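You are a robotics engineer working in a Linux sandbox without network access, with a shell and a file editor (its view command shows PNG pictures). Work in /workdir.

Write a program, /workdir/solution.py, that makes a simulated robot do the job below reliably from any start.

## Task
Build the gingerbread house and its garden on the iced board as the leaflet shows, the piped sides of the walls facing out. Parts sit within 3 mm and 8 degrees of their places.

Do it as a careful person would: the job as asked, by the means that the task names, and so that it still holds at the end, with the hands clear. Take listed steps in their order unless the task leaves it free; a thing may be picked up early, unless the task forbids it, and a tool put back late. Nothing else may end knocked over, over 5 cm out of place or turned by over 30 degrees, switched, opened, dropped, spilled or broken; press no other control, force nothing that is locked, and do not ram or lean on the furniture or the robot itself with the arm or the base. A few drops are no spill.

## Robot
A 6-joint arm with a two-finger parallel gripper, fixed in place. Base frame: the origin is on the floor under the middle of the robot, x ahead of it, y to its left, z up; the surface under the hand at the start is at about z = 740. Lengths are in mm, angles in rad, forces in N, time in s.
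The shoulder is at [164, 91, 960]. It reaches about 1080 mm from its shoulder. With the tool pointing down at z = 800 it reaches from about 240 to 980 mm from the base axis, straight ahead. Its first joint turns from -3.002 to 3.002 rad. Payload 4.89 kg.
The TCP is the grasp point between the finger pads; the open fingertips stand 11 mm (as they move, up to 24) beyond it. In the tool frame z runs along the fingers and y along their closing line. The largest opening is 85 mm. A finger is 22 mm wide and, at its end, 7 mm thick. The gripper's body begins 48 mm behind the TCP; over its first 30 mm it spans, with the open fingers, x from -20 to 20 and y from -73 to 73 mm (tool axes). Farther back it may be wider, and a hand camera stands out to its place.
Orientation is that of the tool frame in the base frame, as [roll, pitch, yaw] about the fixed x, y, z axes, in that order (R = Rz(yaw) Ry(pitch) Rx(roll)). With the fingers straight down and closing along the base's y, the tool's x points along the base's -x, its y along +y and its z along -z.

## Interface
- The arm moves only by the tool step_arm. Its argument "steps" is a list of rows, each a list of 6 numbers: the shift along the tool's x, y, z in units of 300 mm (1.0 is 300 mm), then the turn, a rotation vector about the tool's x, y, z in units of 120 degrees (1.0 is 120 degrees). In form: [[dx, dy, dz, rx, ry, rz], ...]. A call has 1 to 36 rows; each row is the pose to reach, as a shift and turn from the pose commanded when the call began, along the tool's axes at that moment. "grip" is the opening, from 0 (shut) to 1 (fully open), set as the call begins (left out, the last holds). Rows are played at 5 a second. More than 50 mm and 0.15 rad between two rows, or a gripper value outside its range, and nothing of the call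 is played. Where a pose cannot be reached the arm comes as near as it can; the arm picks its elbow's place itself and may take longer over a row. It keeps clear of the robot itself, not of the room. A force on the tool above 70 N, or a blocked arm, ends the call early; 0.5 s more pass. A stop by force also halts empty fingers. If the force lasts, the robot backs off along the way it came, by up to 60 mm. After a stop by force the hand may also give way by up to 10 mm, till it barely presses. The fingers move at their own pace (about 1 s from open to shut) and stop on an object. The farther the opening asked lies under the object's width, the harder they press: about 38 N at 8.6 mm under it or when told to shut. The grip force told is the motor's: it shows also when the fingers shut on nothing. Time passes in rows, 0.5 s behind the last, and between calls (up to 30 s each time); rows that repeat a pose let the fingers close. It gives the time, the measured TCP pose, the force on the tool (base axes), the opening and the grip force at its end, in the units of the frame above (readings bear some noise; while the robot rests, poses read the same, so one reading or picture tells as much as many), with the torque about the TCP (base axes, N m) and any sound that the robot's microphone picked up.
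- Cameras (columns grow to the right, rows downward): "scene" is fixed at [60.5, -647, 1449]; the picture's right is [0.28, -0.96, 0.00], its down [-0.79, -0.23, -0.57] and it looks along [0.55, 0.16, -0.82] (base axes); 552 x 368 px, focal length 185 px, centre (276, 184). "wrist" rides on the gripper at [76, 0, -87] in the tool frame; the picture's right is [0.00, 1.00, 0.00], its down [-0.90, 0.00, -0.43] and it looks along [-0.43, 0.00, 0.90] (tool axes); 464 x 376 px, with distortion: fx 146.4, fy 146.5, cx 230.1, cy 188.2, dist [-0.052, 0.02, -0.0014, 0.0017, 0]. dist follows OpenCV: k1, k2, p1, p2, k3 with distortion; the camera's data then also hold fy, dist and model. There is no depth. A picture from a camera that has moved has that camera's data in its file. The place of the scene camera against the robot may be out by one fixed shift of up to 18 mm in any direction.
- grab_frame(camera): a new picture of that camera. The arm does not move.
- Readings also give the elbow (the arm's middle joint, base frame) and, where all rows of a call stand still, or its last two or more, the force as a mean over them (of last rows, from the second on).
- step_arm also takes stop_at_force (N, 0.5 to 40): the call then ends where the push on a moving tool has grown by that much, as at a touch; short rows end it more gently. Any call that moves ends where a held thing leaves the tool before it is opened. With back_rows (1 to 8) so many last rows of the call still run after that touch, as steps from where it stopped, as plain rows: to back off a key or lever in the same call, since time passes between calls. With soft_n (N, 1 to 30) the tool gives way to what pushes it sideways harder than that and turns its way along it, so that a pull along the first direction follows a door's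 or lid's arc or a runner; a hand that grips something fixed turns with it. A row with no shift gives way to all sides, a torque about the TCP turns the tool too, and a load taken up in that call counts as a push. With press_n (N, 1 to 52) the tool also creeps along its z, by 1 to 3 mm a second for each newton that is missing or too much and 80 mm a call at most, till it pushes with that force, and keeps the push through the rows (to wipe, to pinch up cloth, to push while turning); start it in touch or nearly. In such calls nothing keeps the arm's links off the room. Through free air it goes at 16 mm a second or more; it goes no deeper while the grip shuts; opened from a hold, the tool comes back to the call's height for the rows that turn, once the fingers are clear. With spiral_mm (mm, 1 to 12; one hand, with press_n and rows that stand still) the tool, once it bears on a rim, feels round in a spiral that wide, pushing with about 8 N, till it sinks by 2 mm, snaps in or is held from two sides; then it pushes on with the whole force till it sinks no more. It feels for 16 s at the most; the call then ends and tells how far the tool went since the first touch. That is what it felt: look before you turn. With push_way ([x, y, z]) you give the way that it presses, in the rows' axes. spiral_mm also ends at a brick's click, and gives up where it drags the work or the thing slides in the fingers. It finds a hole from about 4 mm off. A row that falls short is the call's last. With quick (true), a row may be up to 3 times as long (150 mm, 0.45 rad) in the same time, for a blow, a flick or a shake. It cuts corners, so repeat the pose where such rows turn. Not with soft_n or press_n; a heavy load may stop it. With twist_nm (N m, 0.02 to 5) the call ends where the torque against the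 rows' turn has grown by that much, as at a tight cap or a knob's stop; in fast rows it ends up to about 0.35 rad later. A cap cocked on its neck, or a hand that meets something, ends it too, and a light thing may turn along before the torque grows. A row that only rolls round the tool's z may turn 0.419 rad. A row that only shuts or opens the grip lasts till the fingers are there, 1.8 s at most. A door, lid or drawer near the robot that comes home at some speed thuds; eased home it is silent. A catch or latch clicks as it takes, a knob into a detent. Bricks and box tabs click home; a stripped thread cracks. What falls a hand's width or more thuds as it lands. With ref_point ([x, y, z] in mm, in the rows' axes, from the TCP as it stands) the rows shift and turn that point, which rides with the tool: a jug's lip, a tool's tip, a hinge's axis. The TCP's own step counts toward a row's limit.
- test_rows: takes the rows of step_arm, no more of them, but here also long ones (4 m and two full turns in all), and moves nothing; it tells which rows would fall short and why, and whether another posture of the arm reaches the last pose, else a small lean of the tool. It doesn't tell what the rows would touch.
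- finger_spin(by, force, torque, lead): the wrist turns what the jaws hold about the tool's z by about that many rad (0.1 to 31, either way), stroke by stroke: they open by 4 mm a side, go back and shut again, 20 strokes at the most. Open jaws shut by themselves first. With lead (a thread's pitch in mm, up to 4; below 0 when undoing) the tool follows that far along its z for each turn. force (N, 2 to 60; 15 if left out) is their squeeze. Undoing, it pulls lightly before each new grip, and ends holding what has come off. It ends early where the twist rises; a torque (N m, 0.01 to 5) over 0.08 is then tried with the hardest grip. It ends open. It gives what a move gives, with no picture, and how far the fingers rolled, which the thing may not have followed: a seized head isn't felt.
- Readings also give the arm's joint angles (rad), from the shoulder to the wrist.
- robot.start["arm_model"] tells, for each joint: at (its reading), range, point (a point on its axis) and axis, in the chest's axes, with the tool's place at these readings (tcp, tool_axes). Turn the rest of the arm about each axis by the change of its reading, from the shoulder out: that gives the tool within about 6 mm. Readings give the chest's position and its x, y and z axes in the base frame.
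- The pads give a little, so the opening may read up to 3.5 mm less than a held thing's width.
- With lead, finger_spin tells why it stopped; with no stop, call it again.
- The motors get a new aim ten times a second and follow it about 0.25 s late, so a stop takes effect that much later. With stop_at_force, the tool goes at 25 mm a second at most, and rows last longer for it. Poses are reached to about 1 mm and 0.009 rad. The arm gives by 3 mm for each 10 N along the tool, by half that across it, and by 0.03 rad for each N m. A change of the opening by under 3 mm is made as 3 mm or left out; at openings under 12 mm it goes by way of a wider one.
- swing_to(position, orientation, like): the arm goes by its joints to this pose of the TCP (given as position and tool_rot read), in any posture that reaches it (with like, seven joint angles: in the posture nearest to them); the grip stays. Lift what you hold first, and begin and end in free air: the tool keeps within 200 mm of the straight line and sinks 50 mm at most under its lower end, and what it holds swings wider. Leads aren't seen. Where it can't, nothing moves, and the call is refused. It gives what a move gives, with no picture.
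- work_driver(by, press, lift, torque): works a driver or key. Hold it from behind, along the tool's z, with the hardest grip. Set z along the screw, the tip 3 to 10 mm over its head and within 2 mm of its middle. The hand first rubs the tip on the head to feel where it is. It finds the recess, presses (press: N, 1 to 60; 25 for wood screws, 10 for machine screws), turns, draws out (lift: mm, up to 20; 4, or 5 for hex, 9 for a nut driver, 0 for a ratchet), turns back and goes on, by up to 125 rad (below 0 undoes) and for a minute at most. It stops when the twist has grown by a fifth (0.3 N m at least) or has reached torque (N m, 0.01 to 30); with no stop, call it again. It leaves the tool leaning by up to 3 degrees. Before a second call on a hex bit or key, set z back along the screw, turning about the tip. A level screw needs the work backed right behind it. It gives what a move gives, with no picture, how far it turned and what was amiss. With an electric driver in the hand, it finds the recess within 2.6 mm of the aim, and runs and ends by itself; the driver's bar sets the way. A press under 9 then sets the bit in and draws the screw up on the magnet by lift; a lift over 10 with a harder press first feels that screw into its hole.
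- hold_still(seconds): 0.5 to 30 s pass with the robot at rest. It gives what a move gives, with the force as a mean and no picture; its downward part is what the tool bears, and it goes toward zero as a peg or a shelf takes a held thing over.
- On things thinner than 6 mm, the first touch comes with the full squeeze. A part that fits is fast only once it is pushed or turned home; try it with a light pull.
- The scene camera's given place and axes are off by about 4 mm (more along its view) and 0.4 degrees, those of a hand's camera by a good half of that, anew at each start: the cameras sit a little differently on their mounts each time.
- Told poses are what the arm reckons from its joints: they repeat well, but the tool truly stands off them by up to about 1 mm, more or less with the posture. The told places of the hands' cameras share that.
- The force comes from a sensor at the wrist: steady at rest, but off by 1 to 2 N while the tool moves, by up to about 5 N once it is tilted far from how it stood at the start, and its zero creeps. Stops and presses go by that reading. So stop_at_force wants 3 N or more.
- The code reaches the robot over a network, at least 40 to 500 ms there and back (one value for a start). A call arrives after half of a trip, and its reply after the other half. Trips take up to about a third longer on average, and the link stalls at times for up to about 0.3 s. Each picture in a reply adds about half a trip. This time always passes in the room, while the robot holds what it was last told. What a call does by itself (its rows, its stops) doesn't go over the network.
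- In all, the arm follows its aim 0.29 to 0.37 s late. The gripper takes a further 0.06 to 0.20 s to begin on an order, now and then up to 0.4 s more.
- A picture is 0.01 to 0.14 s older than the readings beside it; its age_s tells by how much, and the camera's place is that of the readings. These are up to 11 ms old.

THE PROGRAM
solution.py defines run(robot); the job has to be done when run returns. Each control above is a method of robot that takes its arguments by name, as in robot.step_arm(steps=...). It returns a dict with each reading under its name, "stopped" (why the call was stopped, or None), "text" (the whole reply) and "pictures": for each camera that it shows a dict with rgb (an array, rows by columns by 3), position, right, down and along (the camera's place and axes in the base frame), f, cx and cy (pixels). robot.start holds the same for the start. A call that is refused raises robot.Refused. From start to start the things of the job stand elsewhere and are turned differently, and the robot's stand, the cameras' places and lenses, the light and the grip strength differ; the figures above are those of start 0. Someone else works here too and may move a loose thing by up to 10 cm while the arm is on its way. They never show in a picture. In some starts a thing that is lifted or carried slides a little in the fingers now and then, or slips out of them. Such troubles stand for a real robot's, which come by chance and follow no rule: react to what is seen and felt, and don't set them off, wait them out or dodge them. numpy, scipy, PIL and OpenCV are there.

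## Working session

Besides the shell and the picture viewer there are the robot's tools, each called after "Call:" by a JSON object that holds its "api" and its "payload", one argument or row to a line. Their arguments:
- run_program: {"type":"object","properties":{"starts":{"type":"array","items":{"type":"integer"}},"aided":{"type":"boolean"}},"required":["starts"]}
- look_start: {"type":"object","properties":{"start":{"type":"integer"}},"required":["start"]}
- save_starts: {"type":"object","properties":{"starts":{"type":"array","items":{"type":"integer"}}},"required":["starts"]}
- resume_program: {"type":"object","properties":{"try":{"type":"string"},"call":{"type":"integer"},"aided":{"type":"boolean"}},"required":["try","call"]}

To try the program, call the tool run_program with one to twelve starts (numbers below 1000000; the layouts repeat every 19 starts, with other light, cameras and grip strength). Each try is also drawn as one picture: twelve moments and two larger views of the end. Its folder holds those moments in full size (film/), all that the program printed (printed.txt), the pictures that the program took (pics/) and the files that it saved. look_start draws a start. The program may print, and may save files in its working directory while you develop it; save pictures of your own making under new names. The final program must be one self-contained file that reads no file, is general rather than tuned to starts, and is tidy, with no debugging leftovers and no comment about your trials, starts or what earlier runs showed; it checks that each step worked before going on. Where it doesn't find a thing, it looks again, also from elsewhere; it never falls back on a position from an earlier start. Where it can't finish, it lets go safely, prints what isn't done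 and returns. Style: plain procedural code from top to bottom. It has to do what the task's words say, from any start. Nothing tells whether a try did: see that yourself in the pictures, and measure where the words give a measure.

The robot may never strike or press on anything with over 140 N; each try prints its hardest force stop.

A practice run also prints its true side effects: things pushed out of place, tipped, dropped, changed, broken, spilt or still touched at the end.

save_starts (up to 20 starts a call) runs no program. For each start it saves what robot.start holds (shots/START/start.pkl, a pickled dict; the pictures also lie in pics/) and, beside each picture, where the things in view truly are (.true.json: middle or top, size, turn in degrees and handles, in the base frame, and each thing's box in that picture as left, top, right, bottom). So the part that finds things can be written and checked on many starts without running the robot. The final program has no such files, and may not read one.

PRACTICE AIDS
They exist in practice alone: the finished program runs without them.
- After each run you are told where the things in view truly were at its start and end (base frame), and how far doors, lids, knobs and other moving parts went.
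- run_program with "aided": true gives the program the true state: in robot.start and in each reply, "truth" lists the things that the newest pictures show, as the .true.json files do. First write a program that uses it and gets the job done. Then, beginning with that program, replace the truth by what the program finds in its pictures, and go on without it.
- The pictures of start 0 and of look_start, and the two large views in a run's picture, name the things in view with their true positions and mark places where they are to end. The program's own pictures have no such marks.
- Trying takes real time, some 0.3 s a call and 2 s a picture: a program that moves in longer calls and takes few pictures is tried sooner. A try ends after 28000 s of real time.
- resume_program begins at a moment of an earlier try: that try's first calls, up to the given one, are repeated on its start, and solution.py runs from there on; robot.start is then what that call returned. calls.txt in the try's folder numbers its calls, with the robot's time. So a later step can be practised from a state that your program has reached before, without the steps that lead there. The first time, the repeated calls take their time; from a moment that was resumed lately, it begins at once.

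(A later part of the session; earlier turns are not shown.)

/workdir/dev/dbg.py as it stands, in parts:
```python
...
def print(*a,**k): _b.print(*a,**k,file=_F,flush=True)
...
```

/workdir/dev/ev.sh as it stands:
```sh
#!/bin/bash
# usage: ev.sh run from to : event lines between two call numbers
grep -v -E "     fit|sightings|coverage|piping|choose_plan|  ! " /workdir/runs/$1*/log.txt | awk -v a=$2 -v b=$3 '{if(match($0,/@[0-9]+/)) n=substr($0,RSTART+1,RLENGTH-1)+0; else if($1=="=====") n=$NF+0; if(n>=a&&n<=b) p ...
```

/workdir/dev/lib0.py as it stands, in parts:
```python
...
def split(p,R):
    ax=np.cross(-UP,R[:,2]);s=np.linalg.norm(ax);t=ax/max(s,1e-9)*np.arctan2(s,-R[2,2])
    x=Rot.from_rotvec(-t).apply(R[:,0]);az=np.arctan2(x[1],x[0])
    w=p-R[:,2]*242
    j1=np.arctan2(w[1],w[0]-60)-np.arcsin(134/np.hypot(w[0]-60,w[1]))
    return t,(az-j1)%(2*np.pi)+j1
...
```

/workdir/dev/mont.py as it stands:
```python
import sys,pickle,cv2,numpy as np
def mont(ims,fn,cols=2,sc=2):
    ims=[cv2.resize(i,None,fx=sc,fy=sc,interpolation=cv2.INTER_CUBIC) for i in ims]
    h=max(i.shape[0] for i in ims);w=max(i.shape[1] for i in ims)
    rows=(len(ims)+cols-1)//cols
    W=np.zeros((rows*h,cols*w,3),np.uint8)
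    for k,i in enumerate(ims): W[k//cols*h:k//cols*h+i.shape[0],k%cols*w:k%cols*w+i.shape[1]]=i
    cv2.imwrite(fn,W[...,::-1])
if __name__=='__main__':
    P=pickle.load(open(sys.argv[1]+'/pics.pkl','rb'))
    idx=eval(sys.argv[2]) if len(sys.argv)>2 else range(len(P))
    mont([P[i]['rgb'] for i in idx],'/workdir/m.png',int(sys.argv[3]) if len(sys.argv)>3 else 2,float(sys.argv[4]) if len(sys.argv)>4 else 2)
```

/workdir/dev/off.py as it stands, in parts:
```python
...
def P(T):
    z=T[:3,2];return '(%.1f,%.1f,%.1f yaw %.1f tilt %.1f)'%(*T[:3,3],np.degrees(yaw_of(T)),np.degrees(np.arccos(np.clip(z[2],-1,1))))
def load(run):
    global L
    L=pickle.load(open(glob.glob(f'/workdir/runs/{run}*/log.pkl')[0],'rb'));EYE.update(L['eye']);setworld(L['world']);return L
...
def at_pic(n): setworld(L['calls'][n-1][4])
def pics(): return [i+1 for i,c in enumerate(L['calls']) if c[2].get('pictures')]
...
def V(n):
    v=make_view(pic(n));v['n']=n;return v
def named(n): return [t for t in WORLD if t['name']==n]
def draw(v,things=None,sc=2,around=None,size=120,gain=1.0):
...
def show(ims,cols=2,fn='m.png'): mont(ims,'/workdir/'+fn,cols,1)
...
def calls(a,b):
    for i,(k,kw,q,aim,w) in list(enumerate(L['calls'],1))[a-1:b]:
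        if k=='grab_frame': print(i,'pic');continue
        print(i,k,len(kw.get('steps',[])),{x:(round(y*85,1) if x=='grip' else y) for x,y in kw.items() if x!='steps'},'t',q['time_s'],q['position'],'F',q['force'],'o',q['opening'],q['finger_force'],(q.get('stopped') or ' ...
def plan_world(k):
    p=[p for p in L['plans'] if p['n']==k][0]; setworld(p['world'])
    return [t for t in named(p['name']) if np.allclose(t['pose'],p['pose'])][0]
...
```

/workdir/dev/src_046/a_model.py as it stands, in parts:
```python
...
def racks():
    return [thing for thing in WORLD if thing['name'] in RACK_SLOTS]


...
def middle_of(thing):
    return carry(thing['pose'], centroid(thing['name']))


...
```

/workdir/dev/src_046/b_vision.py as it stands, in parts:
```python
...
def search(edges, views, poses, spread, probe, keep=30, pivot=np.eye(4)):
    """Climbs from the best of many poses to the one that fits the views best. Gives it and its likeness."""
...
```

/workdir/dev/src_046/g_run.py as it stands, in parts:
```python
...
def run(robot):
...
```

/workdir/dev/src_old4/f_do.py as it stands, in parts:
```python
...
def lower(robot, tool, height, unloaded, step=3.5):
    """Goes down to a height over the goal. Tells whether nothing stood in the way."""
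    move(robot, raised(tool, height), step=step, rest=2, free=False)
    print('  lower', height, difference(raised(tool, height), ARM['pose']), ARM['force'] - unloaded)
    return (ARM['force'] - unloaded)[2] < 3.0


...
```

```bash
cd /workdir && ls runs/046_start321 && for s in 305 307 308 310 312 313 315 316 318 319 321 322; do echo -n "$s: "; tail -1 runs/046_start$s/log.txt | cut -c1-420; done; cat > /tmp/t.py <<'EOF'
exec(open('dev/off.py').read())
load('046_start321')
for i,c in enumerate(L['calls'],1):
    s=c[2].get('stopped') or ''
    if s and ('70' in s or 'force' in s.lower() and "row's line" not in s) : print(i,s[:200]); calls(i-6,i+3)
EOF
python /tmp/t.py
```

```text
calls.txt
film
film.png
log.pkl
log.txt
pics
printed.txt
solution.py
305: EVENTS DROP-roof seek-roof det-loll
307: EVENTS det-loll
308: EVENTS str
310: EVENTS DROP-wind seek-wind DROP-roof seek-roof det-roof det-roof det-roof det-roof det-roof det-roof det-roof det-roof DROP-roof seek-roof NOPLAN-roof room-roof unconf-poin aside-poin NOPLAN-roof room-roof aside-man det-roof room-roof aside-fenc det-roof DROP-roof seek-roof det-roof det-roof DROP-roof seek-roof NOPLAN-roof room-roof drag-roof det-chim str NOPLAN-loll room-loll drag-loll
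312: EVENTS det-chim str
313: EVENTS DROP-roof seek-roof DROP-roof seek-roof-NONE det-loll str str
315: EVENTS DROP-roof seek-roof DROP-roof seek-roof DROP-roof seek-roof det-roof det-roof nopeck-roof det-loll
316: EVENTS str
318: EVENTS str
319: EVENTS DROP-roof seek-roof det-loll str
321: EVENTS unconf-loll NOPLAN-loll room-loll drag-loll det-loll str str
322: EVENTS str det-loll str
426 stopped in row 7: the force on the tool passed its limit at 70 N (the readings are from after the stop); the commanded pose is now the measured one
420 step_arm 6 {} t 874.9 [285.8, -537.8, 942.9] F [0.0, 0.5, -0.4] o 26.7 0.1 
421 pic
422 step_arm 5 {} t 876.7 [362.3, -616.5, 943.1] F [0.6, 0.4, -0.7] o 26.7 0.0 
423 pic
424 step_arm 11 {'grip': 0.0} t 906.8 [520.8, -394.3, 852.1] F [0.2, 0.1, 0.0] o 0.0 25.0 
425 step_arm 8 {'stop_at_force': 4} t 909.1 [520.7, -394.1, 817.3] F [-0.2, 0.4, -0.1] o 0.0 25.7 
426 step_arm 9 {'stop_at_force': 3} t 911.0 [521.2, -394.6, 811.0] F [0.0, 0.2, -0.7] o 0.0 25.2 stopped in row 7: the force on the tool passed its
427 step_arm 13 {'press_n': 4, 'push_way': [-0.001999998666666933, -0.001592649731182057, 0.9999967317307427]} t 914.3 [529.1, -365.7, 790.8] F [-0.2, 0.4, 0.2] o 0.0 24.3 
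428 step_arm 7 {} t 916.4 [528.8, -365.9, 835.2] F [-0.3, 0.2, -0.6] o 0.0 25.0 
429 step_arm 11 {} t 919.4 [622.0, -369.3, 830.2] F [-0.2, 0.1, 0.2] o 0.0 25.4 
```

```bash
cd /workdir && for s in 305 310 313 315 319; do echo "#### $s"; dev/ev.sh 046_start$s 1 1300 150 | grep -B4 -A1 "DROP" | grep -v "^--" | grep "plan@\|take@\|DROP\|sink\|examine" | cut -c1-130; done
```

```text
#### 305
 examine@154: roof (64,-649,755 19/2.0) None
 plan@154 cost 6.3 w 66 tool (53,-652,774 19/178) goal (483,-560,828 -45/40) []
 take@159: 60 force 5.5 
 DROP-roof (53,-653,789 19/178)
 examine@173: roof (65,-652,754 -160/0.0) None
 sink@486: 0.1 xy [ 0.2 -0.2] 
EVENTS DROP-roof seek-roof det-loll
#### 310
 plan@87 cost 2.0 w 6 tool (245,-670,823 47/179) goal (532,-426,760 45/0.0) [56, 28]
 take@91: 4.9 force 33 
 DROP-wind (268,-650,929 61/179)
 examine@106: window gable (245,-670,744 -132/0.1) grey rack
 examine@176: roof (77,-523,754 -132/0.0) None 
 plan@176 cost 7.6 w 66 tool (77,-523,772 47/180) goal (483,-419,828 -44/40) []
 take@180: 65 force 8.6 
 DROP-roof (331,-463,905 107/154)
 examine@195: roof (344,-491,764 -75/176) None
 sink@340: -0.9 xy [ 0.1 -0.6] 
 examine@352: roof (162,-723,761 46/179) None
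 plan@352 cost 8.5 w 66 tool (162,-723,773 -133/179) goal (855,-15,764 54/180) []
 take@356: 65 force 6.9 
 DROP-roof (758,-113,892 -125/179)
 examine@371: roof (695,-134,778 45/144) None
 examine@487: roof (694,-134,776 -140/151) None
 plan@495 cost 11 w 65 tool (703,-125,782 39/165) goal (803,22,764 -125/180) []
 take@501: 60 force 6.1 
 DROP-roof (703,-126,799 39/165)
 examine@516: roof (693,-134,775 39/151) None
 examine@592: roof (641,45,754 -178/1.3) None 
 plan@592 cost 7.5 w 66 tool (641,45,773 -178/178) goal (525,-376,828 135/40) []
 take@596: 65 force 7.9 
 DROP-roof (534,-369,912 134/140)
 examine@607: roof (561,-328,760 -44/0.0) None 
 sink@946: -0.1 xy [-0.2 -0.4] 
EVENTS DROP-wind seek-wind DROP-roof seek-roof det-roof det-roof det-roof det-roof det-roof det-roof det-roof det-roof DROP-roof s
#### 313
 examine@176: roof (185,-671,754 48/0.0) None 
 plan@176 cost 7.6 w 66 tool (185,-671,772 48/180) goal (617,-477,828 40/40) []
 take@180: 65 force 5.2 
 DROP-roof (220,-654,843 46/176)
 examine@191: roof (187,-673,754 54/0.0) None 
 examine@203: roof (187,-673,754 54/0.0) None 
 plan@203 cost 8.4 w 66 tool (194,-663,772 -125/180) goal (617,-477,828 40/40) []
 take@208: 65 force 5.8 
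 DROP-roof (617,-459,847 -139/140)
 examine@226: roof None None
 sink@636: 0.1 xy [0.4 0.3] 
EVENTS DROP-roof seek-roof DROP-roof seek-roof-NONE det-loll str str
#### 315
 examine@143: roof (132,-527,754 -42/0.0) None 
 plan@143 cost 7.5 w 66 tool (132,-527,772 -42/180) goal (530,-463,828 -41/40) []
 take@147: 65 force 6.2 
 DROP-roof (162,-523,846 -41/177)
 examine@162: roof (123,-522,754 -40/13) None
 examine@174: roof (650,-71,754 38/0.0) None 
 plan@174 cost 7.5 w 66 tool (650,-71,772 38/180) goal (530,-462,828 -41/40) []
 take@178: 65 force 6.4 
 DROP-roof (522,-472,887 -41/140)
 examine@193: roof (531,-465,828 -41/40) None
 examine@232: roof (123,-523,754 -40/13) None
 plan@232 cost 7.1 w 66 tool (120,-520,772 139/166) goal (570,-417,828 -41/40) []
 take@236: 65 force 6.7 
 DROP-roof (578,-408,887 139/140)
 examine@251: roof (569,-417,828 138/40) None
 sink@630: -0.2 xy [ 0.1 -0.2] 
EVENTS DROP-roof seek-roof DROP-roof seek-roof DROP-roof seek-roof det-roof det-roof nopeck-roof det-loll
#### 319
 examine@151: roof (661,75,755 131/2.4) None 
 plan@151 cost 5.5 w 66 tool (662,75,773 -48/177) goal (515,-332,828 53/40) []
 take@155: 64 force 4.0 
 DROP-roof (662,75,789 -48/177)
 examine@165: roof (660,74,754 131/0.0) None 
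 sink@492: 5.9 xy [ 0.4 -0.1] 
EVENTS DROP-roof seek-roof det-loll str
```

```bash
cd /workdir && dev/ev.sh 046_start321 395 480 150 | cut -c1-140; cat > /tmp/t.py <<'EOF'
exec(open('dev/off.py').read())
load('046_start321')
print(L['calls'][425][2]['text'] if 'text' in L['calls'][425][2] else L['calls'][425][2])
ims=[]
for k in (421,423,430,432):
    if k in pics():
        at_pic(k); ims.append(draw(V(k),named('lollipop')+racks(),sc=3,around=(520,-394,760),size=200))
show(ims,2)
EOF
python /tmp/t.py; sed -n 424,429p runs/046_start321/calls.txt | cut -c1-300
```

```text
 take@395: 17 force 31 
 sink@401: 7.5 xy [0.3 0.1] 
 confirm@407: unconf-loll 
 examine@415: lollipop (522,-387,746 -65/179) None
 review@423: none
 room-loll
 choose_drag@423: (520,-394,812 75/180) [ 7.76 288 0. ] True 
 drag@428: drag-loll 
 examine@432: lollipop (544,-399,748 -120/80) None 
 review@440: none
 plan@440 cost 15 w 18 tool (538,-403,769 -150/180) goal (541,-288,762 -68/80) []
 take@444: 17 force 30 
 sink@449: -0.1 xy [ 0.2 -0.2] 
 examine@456: lollipop (542,-288,762 -67/80) None 
 plan@456 cost 12 w 18 tool (534,-291,781 22/140) goal (504,-439,791 -46/0.0) [10]
 take@460: 17 force 30 
 sink@466: 7.9 xy [ 0.4 -0.1] 
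 take@476: 17 force 30 
 straighten@479: str 
time_s: 911.0
position: [521.2, -394.6, 811.0]
tool_rot: [3.14, -0.002, 1.309]
force: [0.0, 0.2, -0.7]
torque: [-0.03, 0.01, 0.04]
opening: 0.0
finger_force: 25.2
joint angles: [-0.932, 0.524, 0.0, 1.826, 2.349, 1.569, 0.901]
elbow: [192.1, -165.8, 1328.0]
joints allow a turn about the tool's z of: [2.094, -3.84]
chest position: [-0.1, -0.2, 959.9]
chest axes: [[1.0, 0.0, 0.0], [0.0, 1.0, 0.0001], [0.0, -0.0001, 1.0]]
stops so far: 1, the hardest at 70 N
stopped in row 7: the force on the tool passed its limit at 70 N (the readings are from after the stop); the commanded pose is now the measured one
424 906.8 s step_arm
425 909.1 s step_arm
426 911.0 s step_arm
427 914.3 s step_arm
428 916.4 s step_arm
429 919.4 s step_arm
```

View /workdir/m.png

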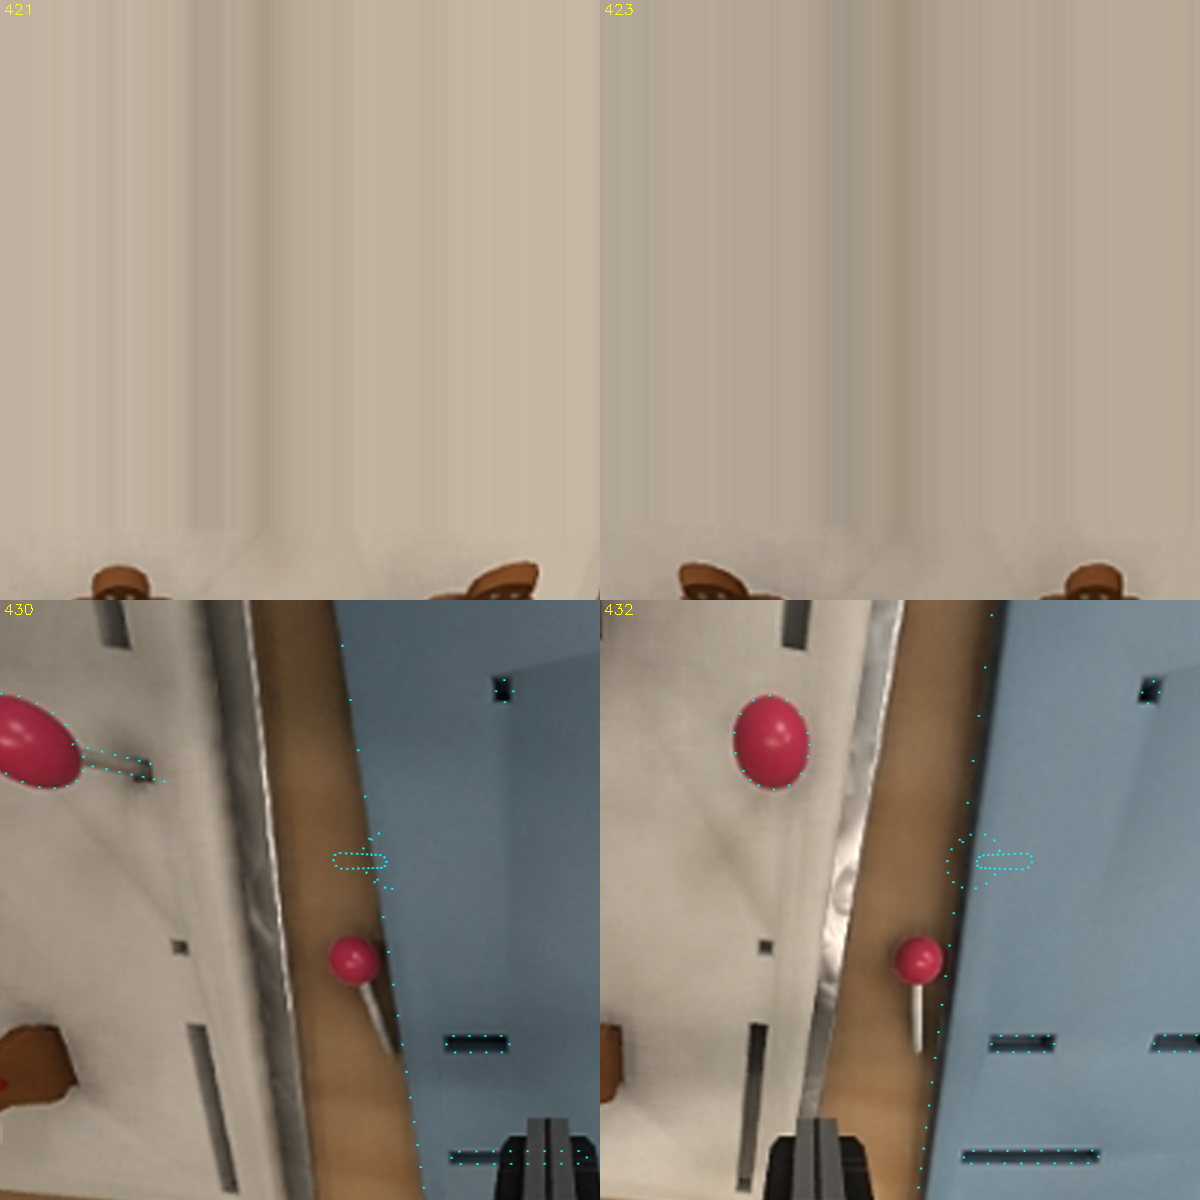

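```bash
cd /workdir && cat > /tmp/t.py <<'EOF'
import glob,re
for f in sorted(glob.glob('runs/0[34]*/log.txt')):
    r=f.split('/')[1]
    if r[:3] in ('039','040','042','043','044','045'): continue
    L=open(f).read().split('\n')
    import subprocess
    ev=subprocess.run(['dev/ev.sh',r,'1','2000','150'],capture_output=True,text=True).stdout.split('\n')
    cur=None;out=[];others=[];w=None;strength=None
    for l in ev:
        if l.startswith('====='): cur=l.split()[1]
        m=re.search(r'plan@\d+ cost \S+ w (\d+)',l)
        if m: w=int(m.group(1))
        m=re.search(r'take@\d+: (\S+) force (\S+)',l)
        if m and w==6: strength=m.group(2)
        if m and cur=='roof' and w in (65,66,18): out.append('%s/%s'%(m.group(1),m.group(2)))
        if 'DROP-roof' in l and not l.startswith('EV') and out: out[-1]+='*'
        elif 'DROP-' in l and not l.startswith('EV'): others.append(l.split()[0][5:])
        m=re.search(r'slide_in_fingers@\d+: (\S+)',l)
        if m and float(m.group(1))>1: others.append('s'+m.group(1))
    if out: print(r,strength,' '.join(out[:7]),'|',' '.join(others))
EOF
python /tmp/t.py
```

```text
033_start247 36 64/12 64/11 | 
033_start249 20 65/5.8 65/6.7 | poin snow
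033_start251 27 65/7.5 65/5.8 | ridg
033_start253 33 65/7.2 65/6.8 | loll loll loll
033_start254 36 17/9.4 65/8.5 | poin man loll
033_start256 37 17/9.6 65/7.9 | 
033_start257 26 65/7.9 17/7.7 | 
033_start260 24 65/6.8 65/6.4 | loll loll
036_start266 37 65/7.0* 65/7.3 65/7.3 | wall wall fork fork fork fork poin s13 loll fenc fenc
036_start267 20 65/8.1 65/7.4 | door door chim poin poin poin poin poin poin loll poin poin poin poin poin poin poin poin poin poin poin poin poin poin poin poin poin poin poin poin poin poin poin poin
036_start269 24 65/6.9 65/5.3* 65/7.5 | wall door chim fork man door
036_start271 39 64/10 65/8.5 | wall chim loll fenc fenc
036_start274 21 65/6.3 65/5.5 | ridg loll loll fenc
036_start277 36 65/8.1 65/7.3 | wind door fork s13 fenc
041_start285 19 65/5.5 65/6.1 | 
041_start287 26 65/7.0 65/7.3 | 
041_start290 21 65/5.2 65/5.8 | 
041_start292 41 17/10 65/9.0 | 
041_start294 29 17/11 64/11 | 
041_start295 35 64/9.8 17/10 | s16 loll
041_start298 24 64/10 65/6.7 | poin
041_start301 33 65/11 64/12 | wind
046_start305 32 60/5.5* 65/7.3 65/6.6 | 
046_start307 38 64/11 64/10 | 
046_start308 22 65/8.4 65/8.9 | 
046_start310 33 65/8.6* 65/8.9 65/7.1 65/6.6 65/7.4 65/7.1 65/7.4 | wind s15
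046_start312 37 65/7.4 65/7.5 | 
046_start313 19 17/5.6 65/5.2* 65/5.8* | 
046_start315 23 65/6.2* 65/6.4* 65/6.8 65/6.7* 65/6.4 65/9.2 65/5.9 | 
046_start316 23 65/5.7 65/6.2 | 
046_start318 35 64/10 65/7.7 | 
046_start319 20 64/4.0* 65/5.7 65/6.0 | 
046_start321 29 65/8.7 65/8.3 | s15
046_start322 24 65/7.2 65/7.8 | 
```

```bash
cd /workdir && cat > /tmp/t.py <<'EOF'
exec(open('dev/off.py').read())
load('046_start315'); calls(146,151); print(); calls(177,183); print(); calls(235,241)
load('046_start313'); print(); calls(179,183); print(); calls(207,216)
load('046_start305'); print(); calls(156,161)
load('046_start319'); print(); calls(153,157)
EOF
python /tmp/t.py | cut -c1-200; for s in 305 313 315 319 321; do echo -n "$s sinks: "; dev/ev.sh 046_start$s 1 1300 150 | grep -o "sink@[0-9]*: [-0-9.]*" | cut -d' ' -f2 | tr '\n' ' '; echo; done
```

```text
146 step_arm 10 {'stop_at_force': 5} t 312.2 [133.1, -528.0, 773.2] F [0.7, 0.0, -0.1] o 74.8 0.1 
147 step_arm 3 {'grip': np.float64(62.2)} t 314.6 [133.1, -527.9, 773.5] F [0.5, -0.1, 0.4] o 65.3 6.2 
148 step_arm 2 {} t 315.8 [133.0, -527.5, 788.6] F [0.5, 0.0, -1.2] o 65.3 6.3 
149 step_arm 18 {} t 317.2 [162.2, -523.5, 846.2] F [0.5, -0.1, -0.4] o 62.1 0.1 stopped in row 4: the held thing left the tool; th
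150 step_arm 3 {'grip': 71.1} t 318.6 [162.2, -523.4, 886.2] F [0.5, -0.4, -1.2] o 71.2 0.1 
151 step_arm 5 {} t 320.4 [68.9, -513.7, 942.7] F [0.8, -0.2, -0.5] o 71.2 0.1 

177 step_arm 10 {'stop_at_force': 5} t 376.2 [650.4, -71.7, 773.1] F [-0.1, -0.2, 0.0] o 75.1 0.1 
178 step_arm 3 {'grip': np.float64(62.2)} t 377.9 [650.4, -71.7, 773.3] F [0.0, -0.2, 0.5] o 65.3 6.4 
179 step_arm 2 {} t 379.1 [650.5, -71.8, 788.7] F [0.7, 0.0, -1.1] o 65.3 5.9 
180 step_arm 20 {} t 383.6 [522.5, -472.6, 887.5] F [0.6, -1.5, 1.1] o 62.1 0.1 stopped in row 19: the held thing left the tool; t
181 step_arm 3 {'grip': 71.1} t 384.9 [522.4, -472.3, 927.7] F [0.4, -1.9, 0.1] o 71.2 0.1 
182 step_arm 8 {} t 387.3 [435.8, -456.1, 943.2] F [0.7, -0.3, -0.5] o 71.2 0.0 
183 pic

235 step_arm 10 {'stop_at_force': 5} t 545.8 [120.6, -520.7, 773.0] F [-0.1, 0.1, -0.1] o 74.8 0.0 
236 step_arm 3 {'grip': np.float64(62.2)} t 547.4 [120.6, -520.7, 773.3] F [-0.2, 0.4, 0.8] o 65.3 6.7 
237 step_arm 2 {} t 548.5 [120.9, -520.6, 788.9] F [0.0, 0.2, -1.4] o 65.3 6.7 
238 step_arm 20 {} t 553.1 [578.8, -408.7, 887.0] F [-0.2, 0.7, -1.9] o 62.1 0.0 stopped in row 20: the held thing left the tool; t
239 step_arm 3 {'grip': 71.1} t 554.5 [578.7, -409.0, 927.1] F [-0.6, 0.4, -2.9] o 70.7 0.1 
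240 step_arm 10 {} t 557.3 [665.0, -425.2, 943.7] F [0.1, 0.1, -1.1] o 70.7 0.1 
241 pic

179 step_arm 11 {'stop_at_force': 5} t 401.3 [185.5, -671.5, 771.9] F [0.0, -0.3, 1.6] o 75.2 0.0 
180 step_arm 3 {'grip': np.float64(62.2)} t 403.0 [185.5, -671.5, 772.2] F [0.0, -0.3, 2.4] o 65.1 5.2 
181 step_arm 3 {} t 404.3 [186.4, -671.2, 788.1] F [0.1, -0.3, -1.6] o 65.1 5.8 
182 step_arm 21 {} t 405.9 [220.8, -654.2, 843.2] F [-0.5, -0.9, 0.3] o 61.5 0.0 stopped in row 5: the held thing left the tool; th
183 step_arm 3 {'grip': 70.5} t 407.2 [221.2, -653.9, 883.0] F [-0.8, -0.9, -0.5] o 70.3 0.0 

207 step_arm 11 {'stop_at_force': 5} t 449.1 [194.9, -664.1, 772.9] F [0.5, 0.0, 1.2] o 75.6 0.0 
208 step_arm 3 {'grip': np.float64(62.2)} t 450.8 [194.9, -664.2, 773.1] F [-0.1, -0.5, 0.5] o 65.1 5.8 
209 step_arm 2 {} t 451.9 [194.9, -663.9, 789.1] F [0.3, -0.3, -0.2] o 65.1 5.5 
210 step_arm 20 {} t 456.7 [618.2, -460.1, 886.9] F [-0.7, -1.0, 0.8] o 65.5 5.6 
211 pic
212 step_arm 7 {'stop_at_force': 5} t 459.0 [618.2, -459.6, 863.3] F [-1.5, -0.1, 0.2] o 65.5 5.6 
213 step_arm 17 {'stop_at_force': 4} t 462.5 [617.8, -459.4, 847.5] F [-3.3, 1.3, 2.1] o 62.8 1.0 stopped in row 15: the force on the tool changed b
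214 step_arm 3 {'grip': 71.8} t 463.8 [617.9, -459.7, 887.6] F [-1.4, 0.1, -0.1] o 71.6 0.0 
215 step_arm 11 {} t 466.8 [637.7, -383.6, 942.7] F [0.9, -0.9, 0.5] o 71.6 0.0 
216 pic

156 pic
157 step_arm 10 {'stop_at_force': 5} t 393.1 [53.4, -652.6, 774.4] F [0.4, -0.6, 0.3] o 75.2 0.1 
158 step_arm 3 {'grip': np.float64(62.2)} t 394.8 [53.4, -652.8, 776.2] F [0.3, 0.4, 4.1] o 62.4 0.8 
159 step_arm 3 {'grip': np.float64(59.1)} t 396.6 [53.0, -653.3, 776.9] F [0.3, 1.0, 5.8] o 60.8 5.5 
160 step_arm 2 {} t 397.8 [53.7, -653.4, 789.5] F [0.3, -0.1, 0.2] o 59.6 0.1 stopped in row 2: the held thing left the tool; th
161 step_arm 3 {'grip': 68.6} t 399.3 [53.9, -653.1, 829.4] F [0.2, -0.3, 0.0] o 68.4 0.0 

153 pic
154 step_arm 11 {'stop_at_force': 5} t 362.6 [662.4, 75.2, 773.9] F [0.5, 1.3, -0.6] o 75.5 0.1 
155 step_arm 3 {'grip': np.float64(62.2)} t 364.7 [662.8, 75.4, 775.4] F [-0.3, 2.1, 3.4] o 64.4 4.0 
156 step_arm 2 {} t 365.8 [662.8, 75.3, 789.4] F [-0.4, 1.8, -1.4] o 62.5 0.0 stopped in row 2: the held thing left the tool; th
157 step_arm 3 {'grip': 71.5} t 367.3 [662.7, 75.3, 829.4] F [0.3, 1.3, -0.7] o 71.8 0.0 
305 sinks: -0.1 0.4 0.0 -0.2 -0.1 -0.2 1.1 0.0 -0.1 -0.1 -0.1 -0.1 0.0 0.1 0.0 -0.0 -0.5 -0.1 0.9 -0.0 0.1 
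313 sinks: -0.0 0.2 0.2 6.4 -0.2 1.4 0.3 0.5 -0.2 2.9 2.7 -0.2 -0.3 0.1 -0.1 1.4 8.9 0.2 0.1 0.3 -0.3 0.1 
315 sinks: 0.2 0.0 0.3 0.2 3.3 -0.0 -1.2 22 0.6 0.1 0.2 -0.3 -0.1 -0.1 0.2 -0.2 -0.1 0.2 0.0 0.3 -0.0 0.3 -0.3 -0.2 
319 sinks: 0.2 0.0 0.5 0.0 0.2 -0.0 -0.4 0.6 1.3 0.0 -0.1 -0.4 0.0 -0.2 0.0 0.2 1.4 1.2 -0.1 -0.1 8.6 -0.1 5.9 
321 sinks: 15 15 0.4 -0.2 -0.3 -0.4 -0.5 -0.6 -0.7 0.0 -0.5 -0.4 -0.5 2.5 -0.7 5.1 -0.5 5.7 -0.6 7.5 -0.1 7.9 5.3 3.5 
```

```bash
cd /workdir && for r in $(ls -d runs/04[16]* runs/033* | xargs -n1 basename); do dev/ev.sh $r 1 2000 150 | awk -v r=$r '/^=====/{l=($2=="lollipop")} l&&/plan@/{split($0,a,"tool "); split(a[2],b,"[ /)]"); last=($0~/\[10\]/); if(last) s=s" | lean"b[3]} l&&last&&/sink@/{s=s" "$2} l&&/peck@/{s=s" peck"} l&&/unconf/{s=s" UNCONF"} l&&/straighten@/{s=s" str"} l&&/DROP/&&!/^EV/{s=s" DROP"} END{print r, s}'; done
```

```text
033_start247  | lean130 6.5 | lean180 -0.2 str
033_start249  | lean180 0.2 | lean150 0.4
033_start251  | lean150 -0.3 str str | lean180 0.1
033_start253  | lean150 0.3 UNCONF DROP DROP DROP | lean150 -0.1
033_start254  | lean180 DROP | lean150 -0.2 str | lean150 -0.2 str
033_start256  | lean150 0.8 | lean180 -0.3
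033_start257  | lean150 -0.5 str | lean150 8.5 str str
033_start260  | lean150 DROP | lean150 -0.5 str | lean150 DROP | lean150 -1.5 str
041_start285  | lean130 -0.2 str str | lean180 0.1
041_start287  | lean180 -0.1 | lean150 0.0
041_start290  | lean150 0.9 | lean150 -0.0 str str
041_start292  | lean180 7.6 str | lean150 -0.3 str
041_start294  | lean150 0.5 | lean180 0.1
041_start295  | lean150 DROP | lean150 -0.0 | lean150 8.8 -1.2 8.7 peck -0.4 | lean130 0.3 str str
041_start298  | lean150 -0.2 | lean150 -0.1 str str
041_start301  | lean180 0.1 | lean150 -0.5
046_start305  | lean150 -0.5 | lean150 0.9
046_start307  | lean180 0.1 | lean150 -0.2
046_start308  | lean150 0.7 | lean180 7.4 str
046_start310  | lean150 0.2 str | lean150 -0.2
046_start312  | lean180 0.1 | lean180 0.0 str
046_start313  | lean150 8.9 0.2 0.1 str str | lean180 0.3
046_start315  | lean150 0.3 | lean150 0.3
046_start316  | lean150 -0.5 str | lean180 0.1
046_start318  | lean140 0.3 str | lean180 -0.1
046_start319  | lean130 1.4 | lean150 -0.1 str
046_start321  | lean180 -0.6 | lean150 7.5 UNCONF | lean140 7.9 str str
046_start322  | lean180 0.1 str | lean150 0.1 str
```

```bash
cd /workdir && dev/ev.sh 046_start310 176 640 150 | grep -v "review\|^=====\|seek@" | cut -c1-125; echo; dev/ev.sh 046_start315 250 370 150 | grep -v "review\|^=====\|seek@" | cut -c1-125
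```

```text
 examine@176: roof (77,-523,754 -132/0.0) None 
 plan@176 cost 7.6 w 66 tool (77,-523,772 47/180) goal (483,-419,828 -44/40) []
 take@180: 65 force 8.6 
 DROP-roof (331,-463,905 107/154)
 examine@195: roof (344,-491,764 -75/176) None
 examine@211: roof (344,-491,764 -75/175) None
 plan@211 cost 10 w 66 tool (342,-486,777 104/175) goal (162,-723,764 47/180) []
 take@215: 65 force 8.9 
 sink@220: -1.5 xy [-0.3 0.1] 
 examine@232: roof (162,-723,761 -132/179) None
 plan@232 cost 8.6 w 66 tool (162,-723,774 47/179) goal (856,-15,764 -125/180) []
 take@236: 65 force 7.1 
 sink@241: -0.9 xy [-0.1 -0.2] 
 examine@253: roof (855,-15,761 54/179) None
 plan@253 cost 8.6 w 66 tool (855,-15,774 -125/179) goal (161,-723,764 47/180) []
 take@257: 65 force 6.6 
 sink@262: -0.6 xy [-0.4 -0.1] 
 examine@274: roof (161,-723,761 47/179) None
 plan@274 cost 8.6 w 66 tool (161,-723,774 -132/179) goal (855,-14,764 54/180) []
 take@278: 65 force 7.4 
 sink@283: -1.2 xy [-0.3 -0.3] 
 examine@293: roof (855,-15,761 54/179) None
 plan@293 cost 8.5 w 66 tool (855,-15,774 -125/179) goal (161,-722,764 47/180) []
 take@297: 65 force 7.1 
 sink@302: -0.7 xy [-0.1 -0.4] 
 examine@312: roof (161,-723,761 47/179) None
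 plan@312 cost 8.5 w 66 tool (161,-724,774 47/179) goal (855,-15,764 54/180) []
 take@316: 65 force 7.4 
 sink@321: -1.0 xy [0. 0.2] 
 examine@331: roof (856,-15,762 54/179) None
 plan@331 cost 8.4 w 66 tool (856,-15,774 -125/179) goal (161,-723,764 47/180) []
 take@335: 65 force 6.8 
 sink@340: -0.9 xy [ 0.1 -0.6] 
 examine@352: roof (162,-723,761 46/179) None
 plan@352 cost 8.5 w 66 tool (162,-723,773 -133/179) goal (855,-15,764 54/180) []
 take@356: 65 force 6.9 
 DROP-roof (758,-113,892 -125/179)
 examine@371: roof (695,-134,778 45/144) None
 examine@387: roof (695,-134,779 -134/144) None
 room-roof
 confirm@391: unconf-poin 
 examine@399: pointed tree (692,-180,744 -126/6.2) blue rack
 put_aside@399: aside-poin
 examine@407: roof (695,-134,779 -134/144) None
 room-roof
 plan@419 cost 2.9 w 6 tool (674,-106,800 54/176) goal (820,-106,744 -126/0.0) [10]
 take@423: 4.3 force 32 
 sink@428: -0.3 xy [-0.1 0.2] 
 examine@439: man (819,-106,744 -125/0.5) blue rack
 put_aside@439: aside-man
 examine@447: roof (694,-134,775 -140/151) None
 room-roof
 plan@459 cost 6.5 w 6 tool (736,-27,783 54/179) goal (244,-670,744 -132/0.0) [10]
 take@463: 4.9 force 33 
 sink@469: 4.3 xy [0.4 0.1] 
 examine@479: fence (245,-670,744 -132/0.5) grey rack
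 put_aside@479: aside-fenc
 examine@487: roof (694,-134,776 -140/151) None
 plan@495 cost 11 w 65 tool (703,-125,782 39/165) goal (803,22,764 -125/180) []
 take@501: 60 force 6.1 
 DROP-roof (703,-126,799 39/165)
 examine@516: roof (693,-134,775 39/151) None
 examine@532: roof (694,-134,775 39/151) None
 plan@532 cost 11 w 65 tool (702,-125,782 -140/165) goal (803,22,764 54/180) []
 take@537: 64 force 7.6 
 sink@542: -0.8 xy [0.4 0.5] 
 examine@553: roof (803,22,761 54/179) None
 plan@553 cost 9.3 w 66 tool (807,29,765 54/134) goal (738,-29,802 117/90) [10]
 take@558: 65 force 7.9 
 sink@563: -0.4 xy [ 0.3 -0.2] 
 examine@573: roof (738,-28,802 -28/89) None
 plan@573 cost 19 w 18 tool (712,-6.9,811 164/124) goal (483,-418,828 -44/40) []
 take@577: 17 force 7.4 
 sink@582: 1.2 xy [-0.1 -0.3] 
 build@588: done [0.9 1.2]
 examine@592: roof (641,45,754 -178/1.3) None 
 plan@592 cost 7.5 w 66 tool (641,45,773 -178/178) goal (525,-376,828 135/40) []
 take@596: 65 force 7.9 
 DROP-roof (534,-369,912 134/140)
 examine@607: roof (561,-328,760 -44/0.0) None 
 examine@619: roof (561,-328,760 -44/0.0) None 
 room-roof
 choose_drag@619: (597,-328,790 75/180) [ 7.76 288 0. ] True 
 drag@624: drag-roof 
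 examine@628: roof (562,-322,760 135/0.0) None 
 plan@636 cost 11 w 18 tool (562,-322,791 -165/180) goal (525,-376,828 135/40) []
 take@640: 17 force 9.1 

 examine@251: roof (569,-417,828 138/40) None
 examine@267: roof (572,-413,833 138/139) None
 plan@267 cost 8.0 w 66 tool (577,-407,842 138/139) goal (261,-434,764 48/180) []
 take@271: 65 force 6.4 
 sink@276: -1.2 xy [-0.1 0.2] 
 examine@287: roof (260,-434,757 49/168) None
 plan@287 cost 9.0 w 66 tool (258,-437,765 49/139) goal (250,-693,802 84/90) [10]
 take@292: 65 force 9.2 
 sink@298: 22 xy [0.3 0. ] 
 peck@334: nopeck-roof 
 sink@339: 0.6 xy [-0.4 -0.6] 
 examine@349: roof (274,-419,748 -130/8.5) None
 plan@357 cost 5.6 w 66 tool (276,-417,767 49/171) goal (570,-417,828 -41/40) []
 take@361: 65 force 5.9 
 sink@366: 0.1 xy [0.3 0.6] 
```

```bash
cd /workdir && cat > /tmp/t.py <<'EOF'
exec(open('dev/off.py').read())
load('046_start315')
ims=[]
for k,w in ((265,268),(267,268),(285,288),(287,288)):
    at_pic(w); t=max(named('roof'),key=lambda t:-t['pose'][2,2]); print(P(t['pose']))
    ims.append(draw(V(k),[t],sc=3,around=middle_of(t),size=170))
show(ims,4)
EOF
python /tmp/t.py; grep -n "examine" dev/dbg.py
```

```text
53:_wrap('examine',lambda r,ro,n,g:'%s %s %s'%(n,r and _p(r['pose']),r and r['base'] and r['base']['name']))Traceback (most recent call last):
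  File "/tmp/t.py", line 5, in <module>
    at_pic(w); t=max(named('roof'),key=lambda t:-t['pose'][2,2]); print(P(t['pose']))
    ~~~~~~^^^
  File "<string>", line 20, in at_pic
  File "<string>", line 13, in setworld
TypeError: 'NoneType' object is not iterable
```

View /workdir/m.png

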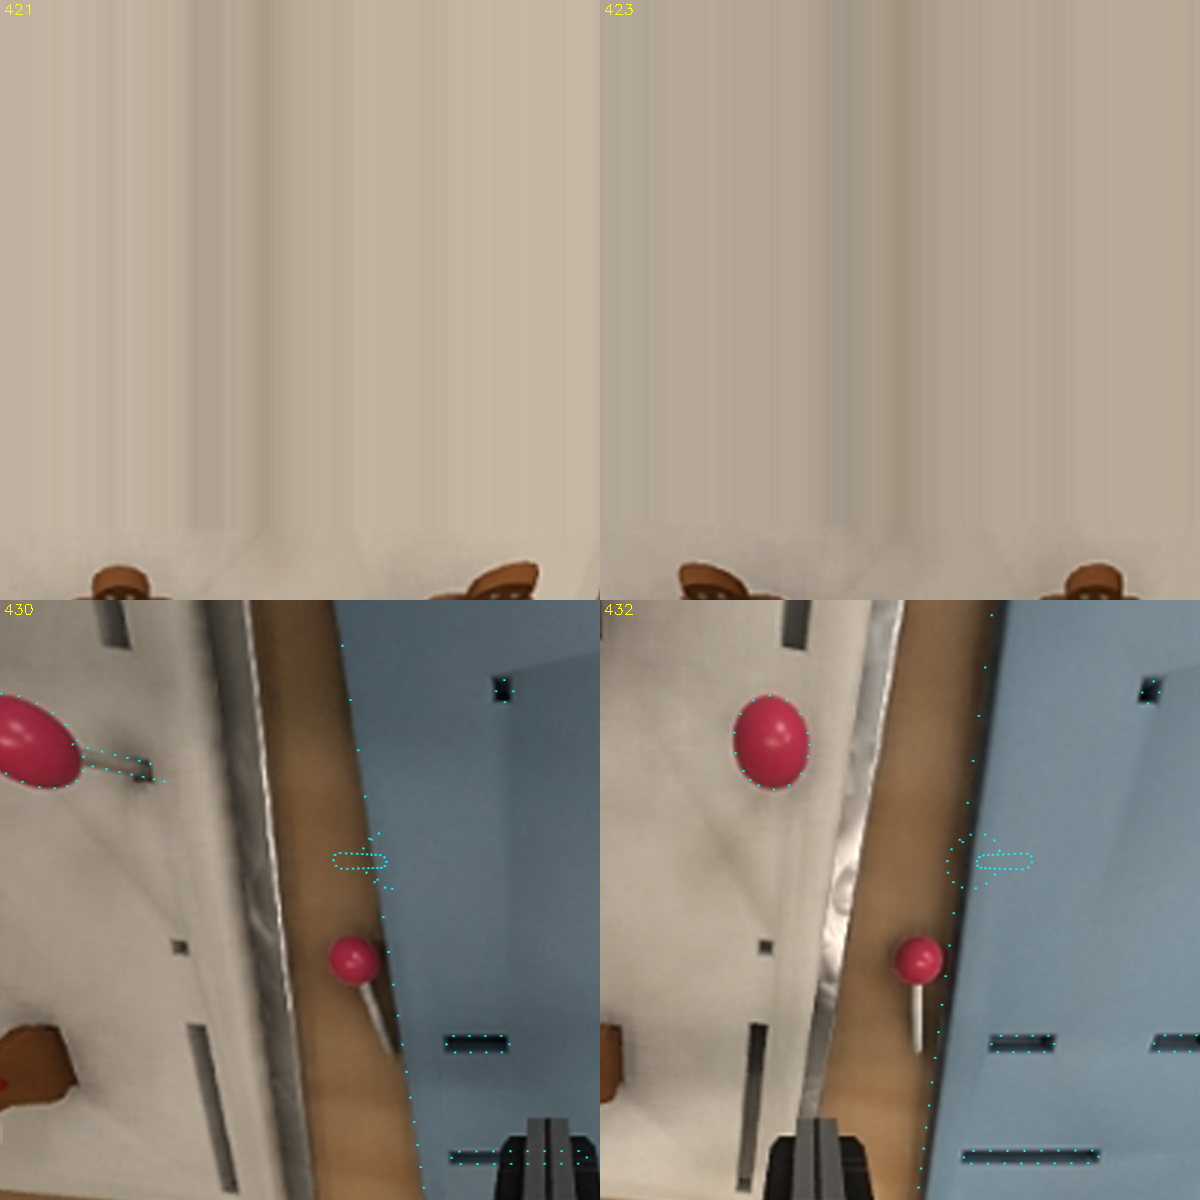

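```bash
cd /workdir && cat > /tmp/t.py <<'EOF'
exec(open('dev/off.py').read())
load('046_start315')
ims=[]
for k,w in ((265,267),(267,267),(285,287),(287,287)):
    t=plan_world(w); print(P(t['pose']))
    ims.append(draw(V(k),[t],sc=2.2,around=middle_of(t),size=170))
show(ims,4)
EOF
python /tmp/t.py; cat dev/dbg.py | sed -n 25,75p
```

```text
(572.3,-413.9,833.2 yaw 138.6 tilt 139.4)
(572.3,-413.9,833.2 yaw 138.6 tilt 139.4)
(260.7,-434.4,757.4 yaw 49.0 tilt 168.6)
(260.7,-434.4,757.4 yaw 49.0 tilt 168.6)
            h=[l for l in r['text'].split('\n') if 'heard' in l]
            if h or (r.get('stopped') and 'changed by as much' not in r['stopped']): print('  !',s.n,(r['stopped'] or '')[:70],h)
            return r
        return f
_mv=make_view
def make_view(p):
    v=_mv(p);v['n']=p.get('n',0);return v
_rf=refine
def refine(thing,views,sigma,edges=None,*a,**k):
    p0=thing['pose'];r=_rf(thing,views,sigma,edges,*a,**k);d=difference(p0,thing['pose'])
    print('     fit',thing['name'],[v['n'] for v in views],'share %.2f'%r,'d',np.r_[d[:3],np.degrees(d[3:])].round(1),_p(thing['pose']))
    _LOG['fits'].append(dict(name=thing['name'],views=[v['n'] for v in views],before=p0,pose=thing['pose'],share=r,eye=dict(EYE),world=_w()))
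    return r
def _wrap(name,after,before=None):
    f=globals()[name]
    def g(*a,**k):
        if before: before(*a)
        t=_tm.process_time();r=f(*a,**k);s=after(r,*a)
        if s: print('  %s@%d:'%(name,_n()),s,'cpu %.0f'%(_tm.process_time()-t) if _tm.process_time()-t>4 else '')
        return r
    globals()[name]=g
def _ev(s): _EV.append(s);return s
def _pl(r,thing): 
    _LOG['plans'].append(dict(name=thing['name'],pose=thing['pose'],plan=r,world=_w(),n=_n()))
    return 'cost %.1f w %.0f tool %s -> %s goal %s'%(r['cost'],r['width'],_p(r['tool']),_p(r['goal']@r['hand']),_p(r['goal']))
_wrap('coverage',lambda r,t,v:'%s %.2f'%(t['name'],r))
_wrap('piping',lambda r,t,v,s:'%d %.3f'%(s,r))
_wrap('sightings',lambda r,n,v,*a:'%s %s'%(n,[_p(p) for p in r[:4]]))
_wrap('examine',lambda r,ro,n,g:'%s %s %s'%(n,r and _p(r['pose']),r and r['base'] and r['base']['name']))
_wrap('seek',lambda r,ro,n,s:_ev('seek-'+n[:4]+('' if r else '-NONE')))
_wrap('confirm',lambda r,ro,t:None if r else _ev('unconf-'+t['name'][:4]))
_wrap('choose_plan',lambda r,t,*a:None if r[1] else _ev('det-'+t['name'][:4]) if r[0] else (_LOG['plans'].append(dict(name=t['name'],pose=t['pose'],plan=None,world=_w(),n=_n())),_ev('NOPLAN-'+t['name'][:4]))[1])
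_wrap('make_room',lambda r,*a:None,lambda ro,t,*a:print('  ',_ev('room-'+t['name'][:4])))
_wrap('drag',lambda r,ro,t,*a:_ev('drag-'+t['name'][:4]+('' if r else '-NONE')))
_wrap('choose_drag',lambda r,t,*a:r and '%s %s %s'%(_p(r[0]),r[1],r[2]))
_wrap('straighten',lambda r,*a:_ev('str'))
_wrap('transfer',lambda r,*a:None,lambda ro,t,p,g:print('  plan@%d'%_n(),_pl(p,t),g))
_wrap('take',lambda r,ro,t,p:'opening %.1f force %.1f'%(ARM['opening'],ARM['squeeze']) if r else _ev('miss-'+t['name'][:4]))
_wrap('sink',lambda r,ro,t,p:'%.1f xy %s'%(r,(ARM['pose'][:2,3]-t[:2,3]).round(1)))
_wrap('slide_in_fingers',lambda r,*a:'%.1f'%r)
_wrap('spiral',lambda r,*a:'ok' if r is not None else _ev('nospiral-'+ARM['held']['name'][:4]))
_wrap('peck',lambda r,ro,t,*a:'ok %s'%(r[:2,3]-t[:2,3]) if r is not None else _ev('nopeck-'+ARM['held']['name'][:4]))
_wrap('seek_dropped',lambda r,*a:None,lambda ro:print('  ',_ev('DROP-'+ARM['held']['name'][:4]),_p(ARM['pose'])))
_wrap('search_base',lambda r,b,*a:(_ev('rebase') if len(WORLD)>21 else '')+' %s %s'%(b['name'],r))
_wrap('put_aside',lambda r,ro,t:_ev('aside-'+t['name'][:4]))
_wrap('review',lambda r,*a:_ev('amiss%s'%r) if r else 'none')
_wrap('build',lambda r,ro,b,k,d,*a:'done %s'%np.round(np.array(pose_gap(LEAFLET[k][0],d[k]['pose'],b['pose']@LEAFLET[k][1]))*(1,57.3),1) if r else _ev('FAIL-'+LEAFLET[k][0][:4]),lambda ro,b,k,*a:print('=====',LEAFLET[k][0],_n()))
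_run=run
def run(robot):
    t0=_tm.time();rec=_Rec(robot)
    _LOG['start']=robot.start
```

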